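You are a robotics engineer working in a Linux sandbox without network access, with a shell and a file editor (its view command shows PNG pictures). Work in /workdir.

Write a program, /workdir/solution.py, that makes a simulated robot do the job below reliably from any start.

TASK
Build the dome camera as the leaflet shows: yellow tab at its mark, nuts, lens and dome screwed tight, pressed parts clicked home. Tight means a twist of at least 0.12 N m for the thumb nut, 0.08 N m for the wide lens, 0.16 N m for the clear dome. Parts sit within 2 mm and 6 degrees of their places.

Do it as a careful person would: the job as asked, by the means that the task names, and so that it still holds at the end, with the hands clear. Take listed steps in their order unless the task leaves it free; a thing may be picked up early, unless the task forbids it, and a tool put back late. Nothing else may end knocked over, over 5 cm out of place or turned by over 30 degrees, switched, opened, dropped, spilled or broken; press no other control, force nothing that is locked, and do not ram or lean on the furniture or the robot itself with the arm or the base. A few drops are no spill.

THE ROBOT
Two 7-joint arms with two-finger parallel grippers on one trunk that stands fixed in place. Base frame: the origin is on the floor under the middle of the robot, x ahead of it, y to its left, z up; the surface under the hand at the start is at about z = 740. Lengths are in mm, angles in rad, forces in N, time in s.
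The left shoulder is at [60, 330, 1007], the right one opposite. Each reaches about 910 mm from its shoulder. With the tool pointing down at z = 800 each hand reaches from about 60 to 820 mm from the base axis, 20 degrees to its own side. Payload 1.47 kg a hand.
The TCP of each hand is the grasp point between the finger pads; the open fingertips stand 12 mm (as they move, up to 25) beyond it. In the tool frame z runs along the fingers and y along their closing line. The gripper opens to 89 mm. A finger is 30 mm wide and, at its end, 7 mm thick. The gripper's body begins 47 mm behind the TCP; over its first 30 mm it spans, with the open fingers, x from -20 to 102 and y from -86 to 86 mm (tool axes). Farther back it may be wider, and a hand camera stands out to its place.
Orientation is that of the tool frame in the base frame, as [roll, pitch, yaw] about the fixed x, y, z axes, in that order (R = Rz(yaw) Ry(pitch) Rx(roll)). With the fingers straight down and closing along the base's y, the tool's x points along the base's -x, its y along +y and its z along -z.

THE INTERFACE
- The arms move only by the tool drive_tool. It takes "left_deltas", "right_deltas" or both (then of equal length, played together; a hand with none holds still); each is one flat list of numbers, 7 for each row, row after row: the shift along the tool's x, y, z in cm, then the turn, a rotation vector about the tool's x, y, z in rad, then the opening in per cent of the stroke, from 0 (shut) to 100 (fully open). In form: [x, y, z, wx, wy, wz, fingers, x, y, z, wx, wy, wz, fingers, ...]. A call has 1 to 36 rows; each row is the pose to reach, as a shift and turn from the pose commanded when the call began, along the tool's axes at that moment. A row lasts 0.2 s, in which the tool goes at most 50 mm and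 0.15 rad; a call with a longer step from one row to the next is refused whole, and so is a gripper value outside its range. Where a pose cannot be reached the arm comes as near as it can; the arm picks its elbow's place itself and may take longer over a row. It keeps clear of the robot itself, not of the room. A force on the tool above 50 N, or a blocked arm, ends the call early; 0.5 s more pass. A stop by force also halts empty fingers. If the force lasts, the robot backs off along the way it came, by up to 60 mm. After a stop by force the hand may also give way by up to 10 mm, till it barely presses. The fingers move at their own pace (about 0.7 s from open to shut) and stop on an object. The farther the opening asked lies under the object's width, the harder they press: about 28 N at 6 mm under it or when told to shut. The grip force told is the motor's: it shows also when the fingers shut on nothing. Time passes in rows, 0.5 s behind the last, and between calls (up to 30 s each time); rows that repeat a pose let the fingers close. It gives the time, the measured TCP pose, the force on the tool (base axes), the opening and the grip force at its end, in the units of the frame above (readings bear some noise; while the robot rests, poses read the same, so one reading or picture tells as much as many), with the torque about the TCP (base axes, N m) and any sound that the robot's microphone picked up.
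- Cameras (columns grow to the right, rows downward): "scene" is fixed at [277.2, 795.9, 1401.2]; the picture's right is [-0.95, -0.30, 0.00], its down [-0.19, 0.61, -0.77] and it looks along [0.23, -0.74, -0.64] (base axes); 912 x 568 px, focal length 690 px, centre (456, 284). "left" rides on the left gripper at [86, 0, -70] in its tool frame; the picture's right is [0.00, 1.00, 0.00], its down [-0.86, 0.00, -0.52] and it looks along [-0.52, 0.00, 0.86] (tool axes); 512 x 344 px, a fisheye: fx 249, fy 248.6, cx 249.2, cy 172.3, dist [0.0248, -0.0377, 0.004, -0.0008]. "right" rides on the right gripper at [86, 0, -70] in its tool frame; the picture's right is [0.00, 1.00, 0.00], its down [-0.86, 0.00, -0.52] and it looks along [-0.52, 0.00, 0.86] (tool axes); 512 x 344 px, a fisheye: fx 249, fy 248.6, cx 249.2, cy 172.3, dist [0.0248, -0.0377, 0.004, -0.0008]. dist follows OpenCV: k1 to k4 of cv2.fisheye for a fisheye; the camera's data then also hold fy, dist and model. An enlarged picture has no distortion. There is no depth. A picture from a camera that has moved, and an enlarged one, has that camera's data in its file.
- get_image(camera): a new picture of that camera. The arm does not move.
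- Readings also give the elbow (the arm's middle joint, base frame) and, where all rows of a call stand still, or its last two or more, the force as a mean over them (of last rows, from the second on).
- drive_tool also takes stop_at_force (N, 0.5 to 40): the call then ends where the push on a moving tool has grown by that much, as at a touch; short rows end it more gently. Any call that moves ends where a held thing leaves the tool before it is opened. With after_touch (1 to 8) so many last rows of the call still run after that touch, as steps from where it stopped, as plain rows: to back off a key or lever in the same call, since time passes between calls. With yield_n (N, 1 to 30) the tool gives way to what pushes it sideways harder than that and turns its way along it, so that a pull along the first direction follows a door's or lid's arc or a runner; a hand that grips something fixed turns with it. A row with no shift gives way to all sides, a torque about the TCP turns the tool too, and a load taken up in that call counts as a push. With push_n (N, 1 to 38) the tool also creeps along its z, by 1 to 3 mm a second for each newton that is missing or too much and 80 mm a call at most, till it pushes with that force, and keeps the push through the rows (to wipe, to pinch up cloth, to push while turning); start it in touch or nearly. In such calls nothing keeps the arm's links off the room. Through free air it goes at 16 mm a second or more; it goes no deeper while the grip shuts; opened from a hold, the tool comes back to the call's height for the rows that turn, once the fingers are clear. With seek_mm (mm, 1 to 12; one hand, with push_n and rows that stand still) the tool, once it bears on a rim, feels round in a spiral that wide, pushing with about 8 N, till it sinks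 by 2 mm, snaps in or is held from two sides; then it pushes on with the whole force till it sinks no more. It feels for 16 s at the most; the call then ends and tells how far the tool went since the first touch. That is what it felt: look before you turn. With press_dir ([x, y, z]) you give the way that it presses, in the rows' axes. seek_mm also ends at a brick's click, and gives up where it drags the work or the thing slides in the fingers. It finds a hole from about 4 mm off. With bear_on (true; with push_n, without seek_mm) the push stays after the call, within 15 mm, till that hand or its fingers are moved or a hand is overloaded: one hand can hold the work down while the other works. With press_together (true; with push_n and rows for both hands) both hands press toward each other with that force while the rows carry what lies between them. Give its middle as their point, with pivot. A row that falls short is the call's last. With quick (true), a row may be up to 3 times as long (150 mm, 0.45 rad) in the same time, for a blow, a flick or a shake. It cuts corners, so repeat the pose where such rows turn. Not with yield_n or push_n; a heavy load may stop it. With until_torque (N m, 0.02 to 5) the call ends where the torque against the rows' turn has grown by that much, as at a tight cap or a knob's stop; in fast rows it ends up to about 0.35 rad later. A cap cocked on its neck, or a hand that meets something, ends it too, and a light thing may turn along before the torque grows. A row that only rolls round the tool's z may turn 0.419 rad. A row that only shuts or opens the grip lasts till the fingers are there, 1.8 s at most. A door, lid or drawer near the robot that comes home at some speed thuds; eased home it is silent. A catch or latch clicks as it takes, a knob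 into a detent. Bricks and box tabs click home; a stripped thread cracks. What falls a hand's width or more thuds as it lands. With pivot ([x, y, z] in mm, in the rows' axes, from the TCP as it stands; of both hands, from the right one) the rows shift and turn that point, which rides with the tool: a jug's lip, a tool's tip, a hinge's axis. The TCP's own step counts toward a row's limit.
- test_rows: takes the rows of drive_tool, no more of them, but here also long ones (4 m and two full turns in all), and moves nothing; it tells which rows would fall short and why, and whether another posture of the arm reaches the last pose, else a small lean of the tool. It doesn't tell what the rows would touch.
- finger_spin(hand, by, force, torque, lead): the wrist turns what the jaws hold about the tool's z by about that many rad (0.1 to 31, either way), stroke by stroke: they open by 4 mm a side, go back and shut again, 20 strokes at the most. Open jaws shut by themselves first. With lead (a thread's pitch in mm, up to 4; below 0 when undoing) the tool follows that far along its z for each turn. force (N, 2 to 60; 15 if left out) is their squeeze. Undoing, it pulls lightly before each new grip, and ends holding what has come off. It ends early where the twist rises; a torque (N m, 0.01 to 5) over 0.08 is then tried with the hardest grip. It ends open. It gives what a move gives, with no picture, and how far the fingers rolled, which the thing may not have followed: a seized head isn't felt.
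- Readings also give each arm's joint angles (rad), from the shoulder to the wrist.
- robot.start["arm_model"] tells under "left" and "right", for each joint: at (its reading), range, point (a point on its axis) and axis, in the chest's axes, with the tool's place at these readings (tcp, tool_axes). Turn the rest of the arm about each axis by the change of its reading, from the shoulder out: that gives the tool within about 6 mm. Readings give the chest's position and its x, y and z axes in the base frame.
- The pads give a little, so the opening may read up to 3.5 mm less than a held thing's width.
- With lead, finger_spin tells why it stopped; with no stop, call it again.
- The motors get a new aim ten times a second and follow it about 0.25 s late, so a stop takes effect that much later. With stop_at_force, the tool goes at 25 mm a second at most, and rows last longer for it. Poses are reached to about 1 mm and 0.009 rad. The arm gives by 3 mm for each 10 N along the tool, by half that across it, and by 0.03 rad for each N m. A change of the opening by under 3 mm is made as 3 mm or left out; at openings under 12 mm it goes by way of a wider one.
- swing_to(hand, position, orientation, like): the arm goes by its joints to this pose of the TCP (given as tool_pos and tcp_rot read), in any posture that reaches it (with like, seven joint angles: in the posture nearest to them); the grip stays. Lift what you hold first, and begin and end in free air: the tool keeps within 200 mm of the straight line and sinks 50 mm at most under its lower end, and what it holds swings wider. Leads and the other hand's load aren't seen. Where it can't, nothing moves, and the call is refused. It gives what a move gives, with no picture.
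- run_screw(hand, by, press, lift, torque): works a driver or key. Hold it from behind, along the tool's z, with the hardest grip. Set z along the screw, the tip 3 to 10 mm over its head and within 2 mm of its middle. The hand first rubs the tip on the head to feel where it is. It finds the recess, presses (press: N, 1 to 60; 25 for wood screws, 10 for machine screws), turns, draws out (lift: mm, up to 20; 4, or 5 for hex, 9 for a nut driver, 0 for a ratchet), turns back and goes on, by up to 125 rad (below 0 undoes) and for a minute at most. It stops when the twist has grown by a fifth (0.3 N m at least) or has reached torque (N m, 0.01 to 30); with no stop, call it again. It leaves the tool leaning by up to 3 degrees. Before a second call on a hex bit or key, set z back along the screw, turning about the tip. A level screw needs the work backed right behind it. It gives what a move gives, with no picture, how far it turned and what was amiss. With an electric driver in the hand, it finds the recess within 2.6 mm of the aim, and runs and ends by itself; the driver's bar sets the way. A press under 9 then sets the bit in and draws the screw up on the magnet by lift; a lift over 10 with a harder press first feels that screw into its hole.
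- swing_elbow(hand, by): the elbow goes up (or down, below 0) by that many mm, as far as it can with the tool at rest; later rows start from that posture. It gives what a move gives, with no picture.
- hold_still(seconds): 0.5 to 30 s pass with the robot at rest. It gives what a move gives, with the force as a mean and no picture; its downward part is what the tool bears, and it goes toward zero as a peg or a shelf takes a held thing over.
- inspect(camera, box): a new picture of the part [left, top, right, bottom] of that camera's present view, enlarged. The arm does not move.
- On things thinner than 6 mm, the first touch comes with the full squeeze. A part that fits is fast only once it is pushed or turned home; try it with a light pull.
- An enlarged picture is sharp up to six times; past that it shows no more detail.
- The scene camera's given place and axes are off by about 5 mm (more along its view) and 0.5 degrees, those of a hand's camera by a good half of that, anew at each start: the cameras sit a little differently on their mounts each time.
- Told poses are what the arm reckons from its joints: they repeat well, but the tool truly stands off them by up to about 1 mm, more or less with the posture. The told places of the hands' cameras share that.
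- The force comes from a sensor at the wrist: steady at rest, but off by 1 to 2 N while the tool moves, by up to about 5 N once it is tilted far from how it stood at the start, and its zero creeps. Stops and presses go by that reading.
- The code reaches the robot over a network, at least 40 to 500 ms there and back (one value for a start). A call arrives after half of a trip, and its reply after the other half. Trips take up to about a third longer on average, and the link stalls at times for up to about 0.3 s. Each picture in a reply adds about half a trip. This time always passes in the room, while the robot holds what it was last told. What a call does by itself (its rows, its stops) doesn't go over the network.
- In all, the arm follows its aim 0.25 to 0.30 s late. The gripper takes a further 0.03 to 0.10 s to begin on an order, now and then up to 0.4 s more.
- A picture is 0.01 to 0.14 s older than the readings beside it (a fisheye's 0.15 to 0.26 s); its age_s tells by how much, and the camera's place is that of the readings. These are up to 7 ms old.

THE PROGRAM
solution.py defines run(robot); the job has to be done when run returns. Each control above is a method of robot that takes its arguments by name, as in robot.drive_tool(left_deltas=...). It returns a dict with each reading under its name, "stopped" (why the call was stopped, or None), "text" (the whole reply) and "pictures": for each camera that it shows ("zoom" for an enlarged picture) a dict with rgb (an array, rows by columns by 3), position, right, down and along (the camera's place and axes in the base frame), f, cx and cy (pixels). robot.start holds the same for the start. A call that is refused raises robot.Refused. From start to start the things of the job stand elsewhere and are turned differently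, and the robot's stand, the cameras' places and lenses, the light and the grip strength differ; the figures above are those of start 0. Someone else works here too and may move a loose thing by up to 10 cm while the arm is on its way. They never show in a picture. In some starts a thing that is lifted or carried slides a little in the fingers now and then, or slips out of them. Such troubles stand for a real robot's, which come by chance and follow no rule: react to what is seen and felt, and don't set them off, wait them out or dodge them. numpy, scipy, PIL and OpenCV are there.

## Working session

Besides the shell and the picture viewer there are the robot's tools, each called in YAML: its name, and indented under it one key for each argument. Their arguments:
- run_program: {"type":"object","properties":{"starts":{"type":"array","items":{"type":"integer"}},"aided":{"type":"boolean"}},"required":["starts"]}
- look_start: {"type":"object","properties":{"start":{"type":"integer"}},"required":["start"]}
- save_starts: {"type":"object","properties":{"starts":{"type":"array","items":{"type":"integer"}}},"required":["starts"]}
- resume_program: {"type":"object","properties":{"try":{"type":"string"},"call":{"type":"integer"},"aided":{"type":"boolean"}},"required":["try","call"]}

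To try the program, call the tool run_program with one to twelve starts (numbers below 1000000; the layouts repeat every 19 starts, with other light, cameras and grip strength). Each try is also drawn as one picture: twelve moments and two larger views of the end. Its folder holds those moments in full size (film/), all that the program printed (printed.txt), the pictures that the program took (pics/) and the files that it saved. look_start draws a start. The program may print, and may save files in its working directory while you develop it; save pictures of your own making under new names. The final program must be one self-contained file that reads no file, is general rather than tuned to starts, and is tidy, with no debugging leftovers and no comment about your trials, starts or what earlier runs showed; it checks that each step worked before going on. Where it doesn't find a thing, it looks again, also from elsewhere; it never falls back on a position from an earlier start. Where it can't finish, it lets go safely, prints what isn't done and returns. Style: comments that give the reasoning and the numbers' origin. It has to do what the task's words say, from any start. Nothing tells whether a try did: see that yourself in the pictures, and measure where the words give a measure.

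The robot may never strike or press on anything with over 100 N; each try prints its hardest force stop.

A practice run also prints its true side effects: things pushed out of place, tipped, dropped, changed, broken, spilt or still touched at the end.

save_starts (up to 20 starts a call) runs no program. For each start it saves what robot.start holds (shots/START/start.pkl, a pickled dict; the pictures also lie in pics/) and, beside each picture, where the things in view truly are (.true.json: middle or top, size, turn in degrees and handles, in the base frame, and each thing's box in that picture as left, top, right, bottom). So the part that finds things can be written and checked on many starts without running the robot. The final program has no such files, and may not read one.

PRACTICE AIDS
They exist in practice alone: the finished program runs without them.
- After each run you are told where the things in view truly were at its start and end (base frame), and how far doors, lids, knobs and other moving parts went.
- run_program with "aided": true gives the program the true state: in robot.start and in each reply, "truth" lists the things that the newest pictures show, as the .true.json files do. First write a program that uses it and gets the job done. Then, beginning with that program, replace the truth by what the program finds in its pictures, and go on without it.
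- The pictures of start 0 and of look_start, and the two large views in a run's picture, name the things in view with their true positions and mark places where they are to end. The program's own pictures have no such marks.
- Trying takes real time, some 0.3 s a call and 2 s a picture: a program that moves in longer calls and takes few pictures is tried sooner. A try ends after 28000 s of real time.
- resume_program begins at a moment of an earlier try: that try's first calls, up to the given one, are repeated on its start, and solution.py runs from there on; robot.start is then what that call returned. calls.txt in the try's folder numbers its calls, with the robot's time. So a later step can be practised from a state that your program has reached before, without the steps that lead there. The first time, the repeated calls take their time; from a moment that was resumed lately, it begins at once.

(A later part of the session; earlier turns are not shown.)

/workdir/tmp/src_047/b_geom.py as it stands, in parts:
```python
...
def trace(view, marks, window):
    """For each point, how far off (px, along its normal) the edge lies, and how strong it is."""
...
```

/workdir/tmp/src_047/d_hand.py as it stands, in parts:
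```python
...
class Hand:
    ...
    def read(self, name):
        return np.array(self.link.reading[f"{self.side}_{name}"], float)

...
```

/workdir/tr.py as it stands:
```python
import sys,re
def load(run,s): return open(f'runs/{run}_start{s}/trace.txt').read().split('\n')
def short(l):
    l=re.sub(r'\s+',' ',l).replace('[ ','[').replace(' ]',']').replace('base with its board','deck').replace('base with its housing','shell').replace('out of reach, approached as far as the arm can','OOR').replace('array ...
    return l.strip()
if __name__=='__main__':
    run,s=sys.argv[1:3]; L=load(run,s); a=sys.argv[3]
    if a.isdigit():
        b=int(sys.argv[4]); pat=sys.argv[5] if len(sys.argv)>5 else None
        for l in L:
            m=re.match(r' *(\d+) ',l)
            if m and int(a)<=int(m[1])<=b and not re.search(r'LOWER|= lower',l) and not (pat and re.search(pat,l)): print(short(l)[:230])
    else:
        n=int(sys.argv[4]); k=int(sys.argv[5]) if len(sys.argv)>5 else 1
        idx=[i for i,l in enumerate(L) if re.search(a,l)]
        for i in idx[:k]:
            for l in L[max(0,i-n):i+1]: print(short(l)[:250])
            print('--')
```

```bash
cd /workdir && python3 tr.py 047 90 140 190 | cut -c1-200 | head -50; cat t30.py; tail -30 runs/047_start90/printed.txt | cut -c1-200; ls runs/047_start90 | head
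```

```text
140 278.3 . L 3 [576.1 -28.3 796.2] y1.06 l0.01 w-1.35 s0.12 g0.0/23 [-0.1 -0.6 0.]
141 279.6 . L 3 [576.6 -28.5 795.3] y1.07 l0.00 w-1.35 s0.12 g0.0/22 [-0.3 -0.3 0.1]
142 282.0 . L 20 [576.7 -28.6 789.1] y1.07 l0.00 w-1.35 s0.12 g0.0/22 [-0.3 -0.5 0.5] stop_=4 STOP row 9: force
143 283.7 . L 15 [576.9 -28.8 789.1] y1.07 l0.00 w-1.35 s0.12 g0.0/22 [-0.5 -0.7 0.4] stop_=6 STOP row 5: force
144 284.9 . L 3 [577.1 -28.4 795.8] y1.07 l0.01 w-1.34 s0.12 g0.0/23 [-0.2 -0.3 -0.2]
145 286.2 . L 3 [576.4 -28.9 795.6] y1.06 l0.00 w-1.35 s0.12 g0.0/23 [-0.4 -0.2 0.]
146 287.5 . L 3 [575.7 -28.9 795.9] y1.07 l0.00 w-1.35 s0.12 g0.0/23 [-0.5 -0.6 -0.1]
147 288.8 . L 3 [576.5 -28.4 795.9] y1.07 l0.01 w-1.34 s0.13 g0.0/23 [-0.4 -0.4 -0.1]
148 291.3 . L 20 [576.2 -28.7 788.8] y1.06 l0.01 w-1.35 s0.13 g0.0/23 [-0.6 -0.2 0.6] stop_=4 STOP row 10: force
149 293.1 . L 14 [576.3 -28.8 788.8] y1.06 l0.01 w-1.35 s0.13 g0.0/23 [-0.5 -0.2 0.9] stop_=6 STOP row 5: force
150 294.4 . L 3 [576.1 -29. 795.7] y1.06 l0.00 w-1.35 s0.12 g0.0/23 [-0.4 -0.4 -0.1]
151 295.6 . L 3 [576.7 -29.1 796.1] y1.07 l0.01 w-1.34 s0.13 g0.0/22 [-0.2 -0.1 0.1]
152 296.9 . L 3 [575.4 -29.4 796.1] y1.07 l0.00 w-1.34 s0.12 g0.0/23 [-0.5 -0.2 0.]
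153 298.2 . L 3 [577.4 -29.7 796.2] y1.06 l0.00 w-1.35 s0.12 g0.0/23 [-0.5 -0.3 0.2]
154 300.5 . L 20 [576.9 -29. 788.9] y1.06 l0.00 w-1.35 s0.13 g0.0/22 [-0.1 -0.1 0.4] stop_=4 STOP row 8: force
155 302.0 . L 14 [576.9 -29.3 788.9] y1.06 l0.00 w-1.35 s0.13 g0.0/22 [-0.2 -0.2 0.4] stop_=6 STOP row 4: force
156 303.3 . L 3 [576.5 -29.3 795.8] y1.06 l0.00 w-1.35 s0.12 g0.0/23 [-0.6 -0.4 0.]
157 304.6 . L 3 [577.6 -29.6 795.8] y1.07 l0.00 w-1.34 s0.12 g0.0/23 [-0.2 -0.4 -0.1]
158 305.9 . L 3 [577.3 -29.3 796.2] y1.07 l0.00 w-1.34 s0.12 g0.0/23 [-0.1 -0.3 0.]
159 308.6 . L 20 [577.2 -29.1 789.] y1.07 l0.00 w-1.34 s0.13 g0.0/23 [-0.5 -0.2 0.4] stop_=4 STOP row 10: force
160 310.2 . L 14 [576.8 -29.2 789.] y1.06 l0.00 w-1.35 s0.13 g0.0/22 [-0.6 -0.2 0.5] stop_=6 STOP row 5: force
161 311.4 . L 3 [576.7 -29.3 795.5] y1.06 l0.00 w-1.35 s0.13 g0.0/23 [-0.5 -0.4 -0.1]
162 312.7 . L 3 [578.1 -28.4 796.3] y1.07 l0.00 w-1.34 s0.12 g0.0/23 [-0.7 -0.6 -0.5]
163 314.0 . L 3 [578.1 -28.5 795.3] y1.07 l0.00 w-1.34 s0.12 g0.0/23 [-0.2 -0.6 -0.1]
164 316.5 . L 20 [578.6 -28.9 788.9] y1.06 l0.00 w-1.35 s0.13 g0.0/23 [-0.2 0. 0.8] stop_=4 STOP row 9: force
165 318.1 . L 14 [578.7 -29. 788.9] y1.06 l0.00 w-1.35 s0.13 g0.0/23 [-0.4 -0.5 0.7] stop_=6 STOP row 5: force
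166 319.4 . L 3 [578.5 -28.9 795.7] y1.06 l0.00 w-1.35 s0.13 g0.0/23 [-0.6 -0.3 0.]
167 320.6 . L 3 [578.1 -27.9 796.] y1.07 l0.00 w-1.34 s0.13 g0.0/23 [-0.4 -0.5 -0.2]
168 321.9 . L 3 [577.9 -27.7 795.9] y1.07 l0.00 w-1.34 s0.13 g0.0/23 [-0.2 -0.4 -0.1]
169 324.6 . L 20 [577.7 -27.9 788.7] y1.07 l0.00 w-1.34 s0.13 g0.0/22 [-0.2 -0.4 0.2] stop_=4 STOP row 10: force
170 326.1 . L 14 [577.8 -27.9 788.7] y1.06 l0.00 w-1.35 s0.13 g0.0/22 [-0.1 -0.4 0.4] stop_=6 STOP row 5: force
171 327.4 . L 3 [577.5 -27.9 795.9] y1.06 l0.00 w-1.35 s0.13 g0.0/23 [-0.3 -0.6 -0.2]
172 328.7 . L 3 [577.2 -26.5 796.] y1.07 l0.00 w-1.34 s0.13 g0.0/22 [-0.2 -0.5 -0.1]
173 330.0 . L 3 [576.7 -28.7 796.] y1.06 l0.00 w-1.35 s0.13 g0.0/22 [-0.6 -0.6 -0.3]
174 331.3 . L 3 [577. -26.6 796.2] y1.07 l0.00 w-1.34 s0.13 g0.0/23 [-0.4 -0.6 -0.2]
175 333.8 . L 20 [576.6 -26.9 789.] y1.07 l0.00 w-1.34 s0.13 g0.0/23 [-0.4 -0.1 0.5] stop_=4 STOP row 9: force
176 335.4 . L 14 [576.7 -27. 789.] y1.07 l0.00 w-1.34 s0.13 g0.0/23 [-0.5 -0.1 0.6] stop_=6 STOP row 5: force
177 336.7 . L 3 [576.6 -26.7 795.6] y1.07 l0.00 w-1.34 s0.13 g0.0/23 [-0.3 -0.4 -0.4]
178 337.9 . L 3 [575.9 -28.5 796.5] y1.06 l0.00 w-1.34 s0.13 g0.0/23 [-0.1 -0.2 -0.1]
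179 339.2 . L 3 [576. -27.6 795.4] y1.07 l0.00 w-1.34 s0.13 g0.0/23 [0. -0.6 0.]
180 341.8 . L 20 [576.1 -28. 788.9] y1.07 l0.00 w-1.33 s0.13 g0.0/22 [-0.6 -0.1 0.6] stop_=4 STOP row 10: force
181 343.4 . L 14 [576.1 -28. 788.9] y1.07 l0.00 w-1.33 s0.13 g0.0/23 [-0.9 0.2 0.7] stop_=6 STOP row 5: force
182 344.7 . L 3 [576. -27.4 795.6] y1.07 l0.00 w-1.34 s0.13 g0.0/22 [-0.4 -0.4 -0.4]
183 345.9 . L 3 [574.8 -28.2 795.7] y1.06 l0.00 w-1.34 s0.13 g0.0/22 [0. -0.5 -0.4]
184 347.2 . L 3 [576.2 -29.7 796.4] y1.06 l0.00 w-1.34 s0.13 g0.0/22 [-0.1 -0.3 0.1]
185 348.5 . L 3 [575.2 -28.5 795.5] y1.07 l0.00 w-1.33 s0.13 g0.0/23 [-0.1 -0.6 -0.2]
186 351.0 . L 20 [575.2 -28.9 788.9] y1.07 l0.00 w-1.33 s0.13 g0.0/23 [-0.3 -0.2 0.4] stop_=4 STOP row 9: force
187 352.6 . L 14 [575.2 -28.9 788.9] y1.07 l0.00 w-1.33 s0.13 g0.0/23 [-0.4 -0.2 0.5] stop_=6 STOP row 5: force
188 353.8 . L 3 [575.4 -28.6 795.6] y1.07 l0.00 w-1.33 s0.13 g0.0/23 [-0.1 -0.5 -0.4]
189 355.1 . L 3 [575.5 -29.8 795.5] y1.07 l0.00 w-1.33 s0.13 g0.0/22 [-0.4 -0.5 0.]
from lib import *
import sys
run,s=sys.argv[1],int(sys.argv[2]); ns=[int(a) for a in sys.argv[3:]]
ims=[]
for n in ns:
    v=getview(run,s,n); im=(255*(v.rgb/255.)**0.8).astype(np.uint8); ims.append(cv2.resize(im,(560,int(560*im.shape[0]/im.shape[1]))))
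h=max(i.shape[0] for i in ims); ims=[np.pad(i,((0,h-i.shape[0]),(0,0),(0,0))) for i in ims]
Image.fromarray(np.concatenate(ims,1)).save('tmp/a.png')
spacer sleeve: the spacer sleeve is no longer in the hand
spacer sleeve: no spacer sleeve is to be seen
spacer sleeve: the fingers do not get round the part
thumb nut: the base with its board is not where it was
thumb nut: the fingers do not get round the part
thumb nut: the fingers do not get round the part
thumb nut: the fingers do not get round the part
thumb nut: the fingers do not get round the part
thumb nut: the fingers do not get round the part
thumb nut: the holding hand finds no hold
thumb nut: the fingers do not get round the part
thumb nut: the fingers do not get round the part
night module: the yellow tab is not at its mark
night module: the fingers do not get round the part
Not done: thumb nut, infrared ring, wide lens, light seal, housing, dome liner, clear dome
calls.txt
film
film.png
hunts.pkl
pics
printed.txt
solution.py
trace.txt
views.jsonl
```

```bash
cd /workdir && cat src/b_geom.py
```

```text
# ----------------------------------------------------------------------------------------------
# Frames and pictures
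# ----------------------------------------------------------------------------------------------
UP = np.array([0.0, 0.0, 1.0])
DOWN = np.diag([-1.0, 1.0, -1.0])  # the axes of a tool that points down, or of a part stood on its head


def unit(v):
    return v / np.maximum(np.linalg.norm(v, axis=-1, keepdims=True), 1e-12)


def wrap(angle):
    return (angle + math.pi) % math.tau - math.pi


def heading(v):
    return math.atan2(v[1], v[0])


def level(angle):
    return np.array([math.cos(angle), math.sin(angle), 0.0])


def apart(a, b):
    """Distance seen from above."""
    return math.hypot(a[0] - b[0], a[1] - b[1])


def turn(rotvec):
    return cv2.Rodrigues(np.asarray(rotvec, float))[0]


def turn_of(matrix):
    return Rotation.from_matrix(matrix).as_rotvec()


class Pose:
    """A place and a set of axes; `a * b` is b given in a's frame."""

    def __init__(self, at=(0, 0, 0), axes=None):
        self.at = np.array(at, float)
        self.axes = np.eye(3) if axes is None else axes

    @classmethod
    def upright(cls, at, yaw=0.0):
        return cls(at, turn(yaw * UP))

    def __mul__(self, other):
        return Pose(self.outer(other.at), self.axes @ other.axes)

    def inverse(self):
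        return Pose(-self.at @ self.axes, self.axes.T)

    def outer(self, points):
        return np.asarray(points, float) @ self.axes.T + self.at

    def inner(self, points):
        return (np.asarray(points, float) - self.at) @ self.axes

    def shifted(self, by):
        return Pose(self.at + by, self.axes)

    def at_height(self, z):
        return Pose((*self.at[:2], z), self.axes)

    def swung(self, point, angle):
        """This pose turned about the upright line through a point."""
        spin = turn(angle * UP)
        return Pose(point + spin @ (self.at - point), spin @ self.axes)

    @property
    def yaw(self):
        return heading(self.axes[:, 0])

    @property
    def lean(self):
        return math.acos(min(1.0, abs(self.axes[2, 2])))


class View:
    """An enlarged (undistorted) picture with the pose of its camera."""

    def __init__(self, picture, camera, blinds=()):
        self.rgb = picture["rgb"]
        self.f = picture["f"]
        self.centre = np.array([picture["cx"], picture["cy"]])
        self.camera = camera
        self.blinds = list(blinds)
        self._smooth = {}

    @property
    def eye(self):
        return self.camera.at

    def project(self, points):
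        q = self.camera.inner(points)
        return self.centre + self.f * q[..., :2] / np.maximum(q[..., 2:], 1.0)

    def on_level(self, pixels, z):
        q = (np.asarray(pixels, float) - self.centre) / self.f
        ray = np.concatenate([q, np.ones_like(q[..., :1])], -1) @ self.camera.axes.T
        return self.eye + ray * (z - self.eye[2]) / ray[..., 2:]

    def px_per_mm(self, point):
        return self.f / self.camera.inner(point)[2]

    def holds(self, pixels, margin=3):
        limit = np.array(self.rgb.shape[1::-1]) - 1 - margin
        return ((pixels >= margin) & (pixels <= limit)).all(-1)

    def colours(self, pixels, blur=1.0):
        """The smoothed picture at an array of pixel places (rows x columns x 2)."""
        if blur not in self._smooth:
            self._smooth[blur] = cv2.GaussianBlur(self.rgb.astype(np.float32), (0, 0), blur)
        return cv2.remap(self._smooth[blur], pixels.astype(np.float32), None, cv2.INTER_LINEAR,
                         borderMode=cv2.BORDER_REPLICATE)

    def behind(self, blinds):
        """The same picture, with more things known to stand in the way."""
        view = copy.copy(self)
        view.blinds, view._smooth = [*self.blinds, *blinds], {}
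        return view

    def sees(self, points, blinds=()):
        clear = self.holds(self.project(points))
        for blind in [*self.blinds, *blinds]:
            clear &= ~blind.hides(self.eye, points)
        return clear


def _span(start, step, low, high):
    """The stretch of t over which start + t * step lies between low and high."""
    step = np.where(np.abs(step) < 1e-9, 1e-9, step)
    a, b = (low - start) / step, (high - start) / step
    return np.minimum(a, b), np.maximum(a, b)


def _outside(excess):
    return np.linalg.norm(np.maximum(excess, 0), axis=-1) + np.minimum(excess.max(-1), 0)


class Box(namedtuple("Box", "pose low high")):
    def hides(self, eye, points):
        start = self.pose.inner(eye)
        enter, leave = _span(start, self.pose.inner(points) - start, np.array(self.low), np.array(self.high))
        return np.maximum(enter.max(-1), 0) < np.minimum(leave.min(-1), 0.995)

    def distance(self, points):
        """How far points are from the box; below zero inside it."""
        q = self.pose.inner(points)
        return _outside(np.maximum(self.low - q, q - self.high))


class Drum(namedtuple("Drum", "pose radius low high")):
    def hides(self, eye, points):
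        start = self.pose.inner(eye)
        step = self.pose.inner(points) - start
        enter, leave = _span(start[2], step[..., 2], self.low, self.high)
        a = np.maximum((step[..., :2] ** 2).sum(-1), 1e-9)
        b = step[..., :2] @ start[:2]
        root = np.sqrt(np.maximum(b * b - a * (start[:2] @ start[:2] - self.radius ** 2), 0))
        enter, leave = np.maximum(enter, (-b - root) / a), np.minimum(leave, (-b + root) / a)
        return np.maximum(enter, 0) < np.minimum(leave, 0.995)

    def distance(self, points):
        q = self.pose.inner(points)
        return _outside(np.stack([np.hypot(q[..., 0], q[..., 1]) - self.radius,
                                  np.maximum(self.low - q[..., 2], q[..., 2] - self.high)], -1))


# ----------------------------------------------------------------------------------------------
# Fitting the outline of a known shape to a picture
# ----------------------------------------------------------------------------------------------
# Each kind of edge gives points on it, its direction there and the side that counts as outside,
# all in the shape's own frame. `sign` is +1 where that side is the brighter one, -1 where it is
# the darker one and 0 where this depends on what lies behind.
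class Rim(namedtuple("Rim", "radius z arc sign at", defaults=((-180, 180), 0, (0, 0)))):
    """A level circle; its arc counts in degrees from the side that faces the camera."""

    def points(self, eye):
        first, last = np.radians(self.arc)
        count = int(np.clip(8 * (last - first) * self.radius ** 0.3, 8, 70))
        angle = heading(eye[:2] - self.at) + first + (last - first) * (np.arange(count) + 0.5) / count
        out = np.stack([np.cos(angle), np.sin(angle), 0 * angle], 1)
        return out * self.radius + (*self.at, self.z), np.cross(UP, out), out


class Flanks(namedtuple("Flanks", "radius low high sign at", defaults=(0, (0, 0)))):
    """The two straight edges that an upright cylinder shows."""

    def points(self, eye):
        to_eye = eye[:2] - self.at
        half = math.acos(min(1.0, self.radius / np.linalg.norm(to_eye)))
        count = 10 if half > 1.0 else 0
        out = np.repeat([level(heading(to_eye) + half), level(heading(to_eye) - half)], count, 0)
        z = np.tile(np.linspace(self.low, self.high, count), 2)
        return out * self.radius + (*self.at, 0) + np.outer(z, UP), np.tile(UP, (2 * count, 1)), out


class Line(namedtuple("Line", "start end out sign", defaults=(0,))):
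    def points(self, eye):
        along = np.subtract(self.end, self.start)
        count = 12
        return (np.linspace(self.start, self.end, count), np.tile(unit(along), (count, 1)),
                np.tile(np.array(self.out, float), (count, 1)))


def polygon(corners, z, sign=0, trim=0.15):
    """The sides of a level polygon, without their rounded ends."""
    corners = np.array([(x, y, z) for x, y in corners], float)
    lines = []
    for a, b in zip(corners, np.roll(corners, -1, 0)):
        out = unit(np.cross(b - a, UP))
        out *= np.sign(out @ (a - corners.mean(0)))
        lines.append(Line(a + trim * (b - a), b - trim * (b - a), out, sign))
    return lines


Shape = namedtuple("Shape", "edges bulk", defaults=((),))  # bulk: (x, y, radius, low, high) drums
Marks = namedtuple("Marks", "points pixels normals signs groups")
Fit = namedtuple("Fit", "pose support count")


def bulk_of(shape, pose, margin=0.0):
    return [Drum(pose * Pose((x, y, 0)), radius + margin, low - margin, high + margin)
            for x, y, radius, low, high in shape.bulk]


def outline(view, shape, pose):
    """The points of a shape's edges that this picture can show."""
    eye = pose.inner(view.eye)
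    pieces = [edge.points(eye) for edge in shape.edges]
    points, along, out = (np.concatenate(p) for p in zip(*pieces))
    groups = np.repeat(np.arange(len(pieces)), [len(p[0]) for p in pieces])
    keep = view.sees(pose.outer(points), bulk_of(shape, pose, -0.4))
    points, along, out, groups = points[keep], along[keep], out[keep], groups[keep]
    pixels = view.project(pose.outer(points))
    normals = unit(view.project(pose.outer(points + 0.1 * along)) - pixels)[:, ::-1] * (1, -1)
    normals *= np.sign(((view.project(pose.outer(points + 0.1 * out)) - pixels) * normals).sum(1))[:, None]
    return Marks(points, pixels, normals, np.array([e.sign for e in shape.edges])[groups], groups)


def contrast(step, signs):
    """How strong a colour step is, given which way its brightness has to go."""
    size = np.linalg.norm(step, axis=-1)
    return np.where(signs * step.sum(-1) < 0, 0.0, size)


def edge_score(view, marks, shifts, blur):
    """How well the outline lies on edges for each of some shifts in the picture (0 to 1)."""
    if not len(marks.points):
        return np.zeros(len(shifts))
    places = marks.pixels[:, None] + shifts[None]
    across = blur * marks.normals[:, None]
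    step = view.colours(places + across, blur) - view.colours(places - across, blur)
    aside = across[..., ::-1] * (1, -1)
    slant = np.linalg.norm(view.colours(places + aside, blur) - view.colours(places - aside, blur), axis=-1)
    size = np.maximum(contrast(step, marks.signs[:, None]) - slant, 0)
    return (size / (size + 10)).mean(0)


def disc(radius, pace):
    """The points of a square grid that lie on a disc."""
    grid = np.arange(-math.ceil(radius / pace), math.ceil(radius / pace) + 1) * pace
    points = np.stack(np.meshgrid(grid, grid), -1).reshape(-1, 2)
    return points[np.linalg.norm(points, axis=1) <= radius + pace]


def slide_onto(view, shape, pose, reach):
    """Shifts a shape, at its height and by up to `reach` mm, to where its outline fits best."""
    for _ in range(2):
        marks = outline(view, shape, pose)
        if len(marks.points) < 12:
            return pose
        middle = pose.outer(marks.points.mean(0))
        span = reach * view.px_per_mm(middle)
        pace = max(1.0, round(span / 10) / 2)
        shifts = disc(span, pace)
        best = shifts[np.argmax(edge_score(view, marks, shifts, max(1.0, 0.6 * pace)))]
        pose = pose.shifted(view.on_level(view.project(middle) + best, middle[2]) - middle)
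        reach = max(0.8, 0.25 * reach)
    return pose


def best_of(view, shape, poses):
    """Of some poses, that at which a shape's outline fits best, to about half a millimetre."""
    blur = max(1.0, round(0.6 * view.px_per_mm(poses[0].at)) / 2)
    return max(poses, key=lambda p: edge_score(view, outline(view, shape, p), np.zeros((1, 2)), blur)[0])


def turn_onto(view, shape, pose, reach):
    """Turns an upright shape, by up to `reach` rad, to where its outline fits best."""
    return best_of(view, shape, [pose.swung(pose.at, angle) for angle in np.arange(-reach, reach + 0.01, 0.02)])


def trace(view, marks, window):
    """For each point, how far off (px, along its normal) the edge lies, and how strong it is."""
    offsets = np.arange(-math.ceil(2 * window) - 2, math.ceil(2 * window) + 3) / 2
    colours = view.colours(marks.pixels[:, None] + offsets[None, :, None] * marks.normals[:, None])
    size = contrast(colours[:, 2:] - colours[:, :-2], marks.signs[:, None])
    a, b, c = size[:, :-2], size[:, 1:-1], size[:, 2:]
    offsets = offsets[2:-2]
    # Of several edges in the window, a near one wins over a somewhat stronger far one.
    merit = np.where((b >= a) & (b >= c), b, 0) * np.exp(-0.7 * (offsets / window) ** 2)
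    row, best = np.arange(len(b)), merit.argmax(1)
    a, b, c = a[row, best], b[row, best], c[row, best]
    fine = 0.25 * (a - c) / np.minimum(a - 2 * b + c, -1e-6)
    return offsets[best] + np.clip(fine, -0.25, 0.25), np.where(merit[row, best] > 0, b, 0)


def settle(sights, pose, slack, windows=(1.0, 0.6, 0.4, 0.4), prior=None):
    """Least-squares fit of one pose to the edges near the outlines of some (view, shape) pairs.

    `slack` says how far the pose may plausibly lie from `prior` (by default the pose given): mm
    along and rad about the frame's axes. The support is the share of the outline found on an edge.
    """
    prior = prior or pose
    slack = np.array(slack, float)

    def moved(x):
        return Pose(prior.at + x[:3] * slack[:3], turn(x[3:] * slack[3:]) @ prior.axes)

    def misses(x):
        pose = moved(x)
        return np.concatenate([((view.project(pose.outer(marks.points)) - found) * marks.normals).sum(1) / scale
                               for view, marks, found, scale in traced])

    x = np.r_[pose.at - prior.at, turn_of(pose.axes @ prior.axes.T)] / slack
    for window in windows:
        traced, size, pixel = [], [], []
        for view, shape in sights:
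            marks = outline(view, shape, moved(x))
            if len(marks.points):
                scale = view.px_per_mm(moved(x).outer(marks.points.mean(0)))
                offset, strength = trace(view, marks, max(window * scale, 1.5))
                traced.append((view, marks, marks.pixels + offset[:, None] * marks.normals, scale))
                size += list(strength)
                pixel += [1 / scale] * len(strength)
        if len(size) < 12:
            return Fit(moved(x), 0.0, 0)
        size, pixel = np.array(size), np.array(pixel)
        # Neighbouring points share their errors, so each counts as good to 0.25 mm only.
        weight = np.where(size > 1.5, size / (size + 4), 0) / 0.25
        spread = np.maximum(0.25 * window, 0.5 * pixel)
        for _ in range(4):
            miss = misses(x)
            slope = np.stack([misses(x + 1e-3 * e) - miss for e in np.eye(6)], 1) / 1e-3
            trust = weight ** 2 / (1 + (miss / spread) ** 2)
            x = x - np.linalg.solve(slope.T @ (slope * trust[:, None]) + np.eye(6), slope.T @ (trust * miss) + x)
    on_edge = (size > 1.5) & (np.abs(misses(x)) < np.maximum(0.2, pixel))
    return Fit(moved(x), float(on_edge.mean()), len(on_edge))
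```

```bash
cd /workdir && python3 tr.py 047 90 118 140 | cut -c1-200 | head -40; python3 t30.py 047 90 295 297 302 && cp tmp/a.png tmp/b.png && python3 t30.py 047 90 304 311 451
```

```text
118 244.8 FIT spacer sleeve view 118 [591.25 1.27 775.23] yaw 61.1 lean 0.013 sup 0.92 n 98 moved [-0.32 -0.3 -0.07] -0.0
119 244.8 FIT base view 119 [598.88 0.71 739.27] yaw -88.9 lean 0.000 sup 0.86 n 344 moved [-0.14 -1.08 -0.97] -0.1
119 244.8 INSERT left spacer sleeve@[29.55 -23.1 4.6] [576.79 -28.75 776.43] y-118.9
120 248.0 . L 3 [577.4 -29.1 805.7] y1.06 l0.00 w-1.35 s0.12 g0.0/23 [-0.3 -0.4 0.1] STOP row 3: the held thing left the tool
121 249.3 . L 3 [576.5 -28.9 796.] y1.06 l0.00 w-1.35 s0.12 g0.0/22 [-0.4 -0.7 0.1] stop_=4
122 250.6 . L 3 [576.5 -28.9 795.8] y1.06 l0.00 w-1.35 s0.12 g0.0/23 [-0.4 -0.3 0.]
123 251.8 . L 3 [577.5 -29.3 796.2] y1.06 l0.00 w-1.35 s0.12 g0.0/23 [-0.5 -0.6 0.2]
124 253.1 . L 3 [577. -28.2 795.6] y1.08 l0.00 w-1.35 s0.11 g0.0/22 [-0.4 -0.5 -0.1]
125 255.6 . L 20 [576.8 -28.1 789.] y1.06 l0.01 w-1.35 s0.12 g0.0/23 [-0.1 -0.3 0.6] stop_=4 STOP row 9: force
126 257.3 . L 14 [577. -28.3 789.] y1.07 l0.01 w-1.35 s0.11 g0.0/23 [-0.7 -0.2 0.7] stop_=6 STOP row 5: force
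127 258.6 . L 3 [576.4 -28. 795.8] y1.06 l0.01 w-1.35 s0.12 g0.0/22 [-0.1 -0.7 0.1]
128 259.8 . L 3 [577. -29.1 795.5] y1.07 l0.00 w-1.35 s0.12 g0.0/22 [-0.4 -0.4 0.]
129 261.1 . L 3 [577.6 -28.1 796.] y1.07 l0.00 w-1.35 s0.12 g0.0/22 [-0.4 -0.4 -0.1]
130 262.4 . L 3 [577.5 -28.8 796.1] y1.07 l0.00 w-1.35 s0.12 g0.0/22 [-0.6 -0.3 0.1]
131 265.0 . L 20 [577.8 -29.1 789.] y1.07 l0.01 w-1.35 s0.12 g0.0/22 [-0.4 -0.3 0.6] stop_=4 STOP row 10: force
132 266.6 . L 14 [577.8 -29.1 789.] y1.07 l0.00 w-1.35 s0.12 g0.0/23 [-0.6 -0.2 0.6] stop_=6 STOP row 5: force
133 267.8 . L 3 [577.7 -29.3 795.4] y1.06 l0.01 w-1.35 s0.12 g0.0/23 [-0.5 -0.3 0.1]
134 269.1 . L 3 [577. -27.6 796.6] y1.06 l0.00 w-1.35 s0.12 g0.0/23 [-0.5 -0.3 0.]
135 270.4 . L 3 [577. -28.3 795.7] y1.07 l0.00 w-1.35 s0.12 g0.0/22 [-0.4 -0.6 0.1]
136 272.8 . L 20 [577.5 -28.5 788.9] y1.07 l0.00 w-1.35 s0.12 g0.0/22 [-0.3 -0.8 0.2] stop_=4 STOP row 9: force
137 274.5 . L 14 [577.4 -28.6 788.9] y1.07 l0.00 w-1.35 s0.12 g0.0/22 [-0.5 -0.3 0.7] stop_=6 STOP row 5: force
138 275.8 . L 3 [577.3 -28.7 795.8] y1.07 l0.00 w-1.35 s0.12 g0.0/23 [-0.4 -0.4 -0.4]
139 277.0 . L 3 [576.4 -27.2 795.9] y1.07 l0.00 w-1.35 s0.12 g0.0/23 [-0.2 -0.3 -0.1]
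140 278.3 . L 3 [576.1 -28.3 796.2] y1.06 l0.01 w-1.35 s0.12 g0.0/23 [-0.1 -0.6 0.]
```

View /workdir/tmp/b.png

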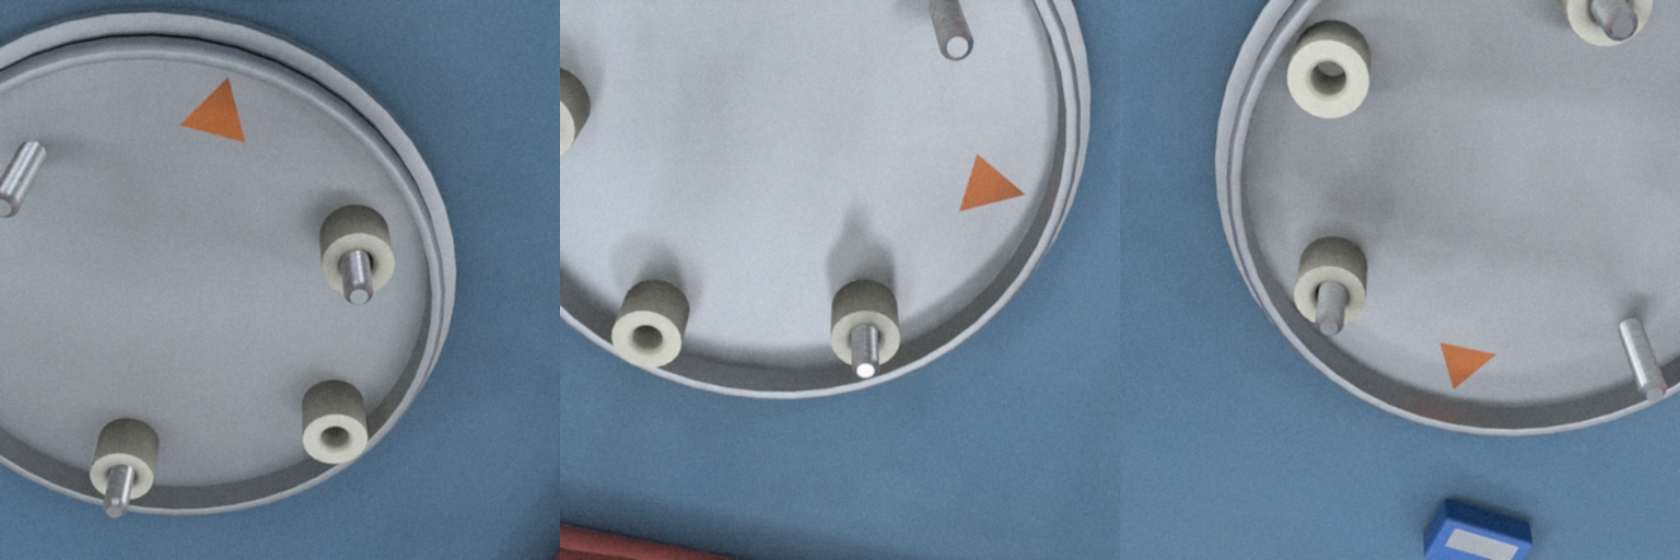

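View /workdir/tmp/a.png

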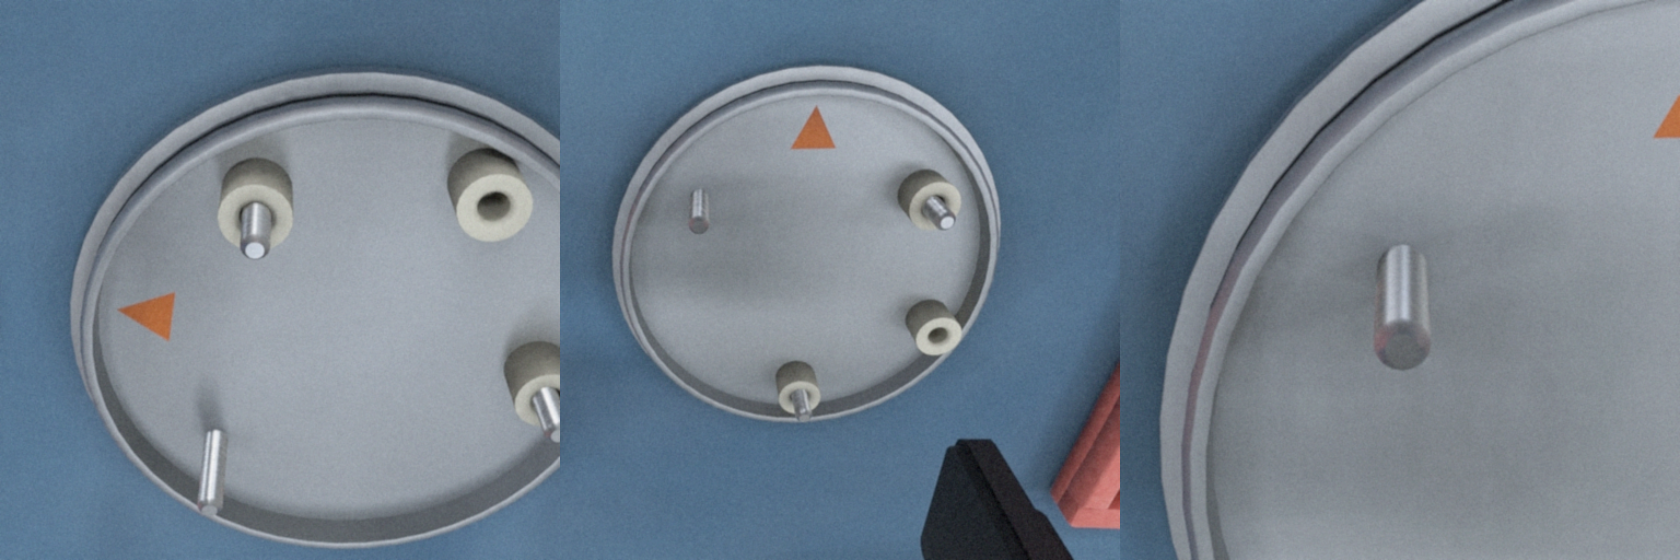

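```bash
cd /workdir && ls runs | sed 's/_start.*//' | sort | uniq -c | tail -14; cat > t51.py <<'EOF'
import re,glob,sys,numpy as np
for d in sorted(glob.glob('runs/0[34]*_start*/trace.txt')):
    L=open(d).read().split('\n'); part=None; work=None; grasp=None; k=0; ctx=''
    for i,l in enumerate(L):
        m=re.search(r'GRASP Plan\([\d.]+ (\w+) ([a-z ]+)\[',l)
        if m: part=m[2]; k=-1; ctx=''; t0=float(l.split()[1]); p0=None
        m=re.search(r'FIT base[a-z ]* view \d+ \[ *([-\d.]+) +([-\d.]+)',l)
        if m: work=np.array([float(m[1]),float(m[2])])
        if 'INSERT' in l: ctx='insert'
        m=re.search(r'\. [LR] \d+ \[ *([-\d.]+) +([-\d.]+) +([-\d.]+) *\].* g([\d.]+)/(\d+)',l)
        if m and part:
            p=np.array([float(m[1]),float(m[2])])
            if p0 is None and float(m[5])>10: p0=p; k=0; t0=float(l.split()[1])
            elif p0 is not None: k+=1
            if 'held thing left' in l and p0 is not None:
                nxt=[re.sub(r'\s+',' ',x)[:200] for x in L[i:i+900] if 'HUNT' in x][:3]
                hs=' | '.join(re.search(r'at (\[.*?\]).*lean (\d+) sup ([\d.]+)',x).expand(r'\1 l\2 s\3') for x in nxt[:1])
                print(d.split('/')[1],part,'call',k,'dt %.1f'%(float(l.split()[1])-t0),ctx,'from origin %.0f'%np.linalg.norm(p-p0),'to work %.0f'%(np.linalg.norm(p-work) if work is not None else -1),'z',m[3],re.search(r'row \d+',l)[0])
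EOF
python3 t51.py
```

```text
      1 034
      6 035
      8 036
      1 037
      8 038
      1 039
      1 040
      1 041
      6 042
     12 043
     12 044
      1 045
     12 046
     12 047
044_start26 drying capsule call 2 dt 8.9  from origin 464 to work 138 z 816.2 row 7
046_start68 light seal call 18 dt 40.2 insert from origin 357 to work 1 z 827.9 row 3
046_start68 housing call 20 dt 44.3 insert from origin 296 to work 0 z 798.2 row 3
046_start69 infrared ring call 19 dt 47.5 insert from origin 205 to work 0 z 819.2 row 3
046_start69 housing call 21 dt 51.4 insert from origin 372 to work 0 z 798.6 row 3
046_start70 housing call 20 dt 48.9 insert from origin 323 to work 0 z 798.7 row 3
046_start71 housing call 21 dt 43.6 insert from origin 322 to work 1 z 799.2 row 3
046_start71 dome liner call 19 dt 34.8 insert from origin 216 to work 1 z 829.4 row 1
046_start72 board call 1 dt 1.9  from origin 91 to work 194 z 820. row 7
046_start72 housing call 24 dt 46.3 insert from origin 351 to work 1 z 798.2 row 3
046_start73 housing call 21 dt 40.5 insert from origin 367 to work 0 z 798.6 row 3
046_start74 infrared ring call 18 dt 34.5 insert from origin 196 to work 0 z 819.1 row 3
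046_start75 housing call 17 dt 34.5 insert from origin 341 to work 0 z 798.8 row 1
046_start75 housing call 23 dt 44.0 insert from origin 341 to work 0 z 798.3 row 3
046_start76 light seal call 18 dt 40.0 insert from origin 229 to work 0 z 827.8 row 3
046_start76 housing call 16 dt 38.1 insert from origin 368 to work 1 z 797.7 row 3
046_start76 dome liner call 20 dt 38.0 insert from origin 247 to work 1 z 829.2 row 3
046_start77 housing call 20 dt 41.3 insert from origin 327 to work 0 z 798.7 row 3
046_start78 spacer sleeve call 20 dt 31.2 insert from origin 353 to work 37 z 797.9 row 3
046_start78 housing call 20 dt 38.0 insert from origin 285 to work 1 z 798.4 row 3
046_start79 infrared ring call 19 dt 45.5 insert from origin 249 to work 1 z 818.6 row 3
047_start80 infrared ring call 3 dt 11.1 insert from origin 216 to work 0 z 847.6 row 3
047_start80 housing call 21 dt 46.8 insert from origin 322 to work 1 z 799.4 row 3
047_start81 housing call 19 dt 39.0 insert from origin 362 to work 0 z 798.8 row 3
047_start82 light seal call 23 dt 44.5 insert from origin 325 to work 1 z 828.1 row 3
047_start82 housing call 18 dt 39.6 insert from origin 372 to work 0 z 798.6 row 3
047_start83 spacer sleeve call 1 dt 3.7  from origin 266 to work 52 z 806.1 row 14
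047_start83 light seal call 17 dt 41.7 insert from origin 354 to work 0 z 828. row 3
047_start83 housing call 19 dt 46.4 insert from origin 337 to work 0 z 798.7 row 3
047_start84 spacer sleeve call 1 dt 4.0  from origin 360 to work 40 z 806.2 row 18
047_start84 infrared ring call 18 dt 35.1 insert from origin 121 to work 1 z 819.2 row 3
047_start84 housing call 70 dt 105.4 insert from origin 299 to work 1 z 872.7 row 5
047_start85 housing call 19 dt 40.8 insert from origin 320 to work 1 z 798.5 row 3
047_start86 radio card call 1 dt 1.7  from origin 13 to work 174 z 780.7 row 6
047_start86 housing call 19 dt 40.4 insert from origin 359 to work 0 z 799. row 3
047_start87 housing call 21 dt 51.6 insert from origin 305 to work 1 z 797.7 row 3
047_start87 dome liner call 17 dt 37.9 insert from origin 174 to work 0 z 829.5 row 3
047_start88 housing call 22 dt 49.6 insert from origin 393 to work 1 z 798. row 3
047_start89 housing call 20 dt 38.7 insert from origin 310 to work 1 z 799. row 3
047_start90 spacer sleeve call 2 dt 8.7 insert from origin 433 to work 37 z 805.7 row 3
047_start90 base with its board call 0 dt 0.0  from origin 0 to work 3 z 808.8 row 1
047_start90 base with its board call 101 dt 287.3  from origin 39 to work 46 z 811.7 row 3
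047_start90 base with its board call 2 dt 2.0  from origin 3 to work 1 z 834.3 row 4
047_start91 spacer sleeve call 1 dt 2.5  from origin 79 to work 23 z 805.7 row 9
```

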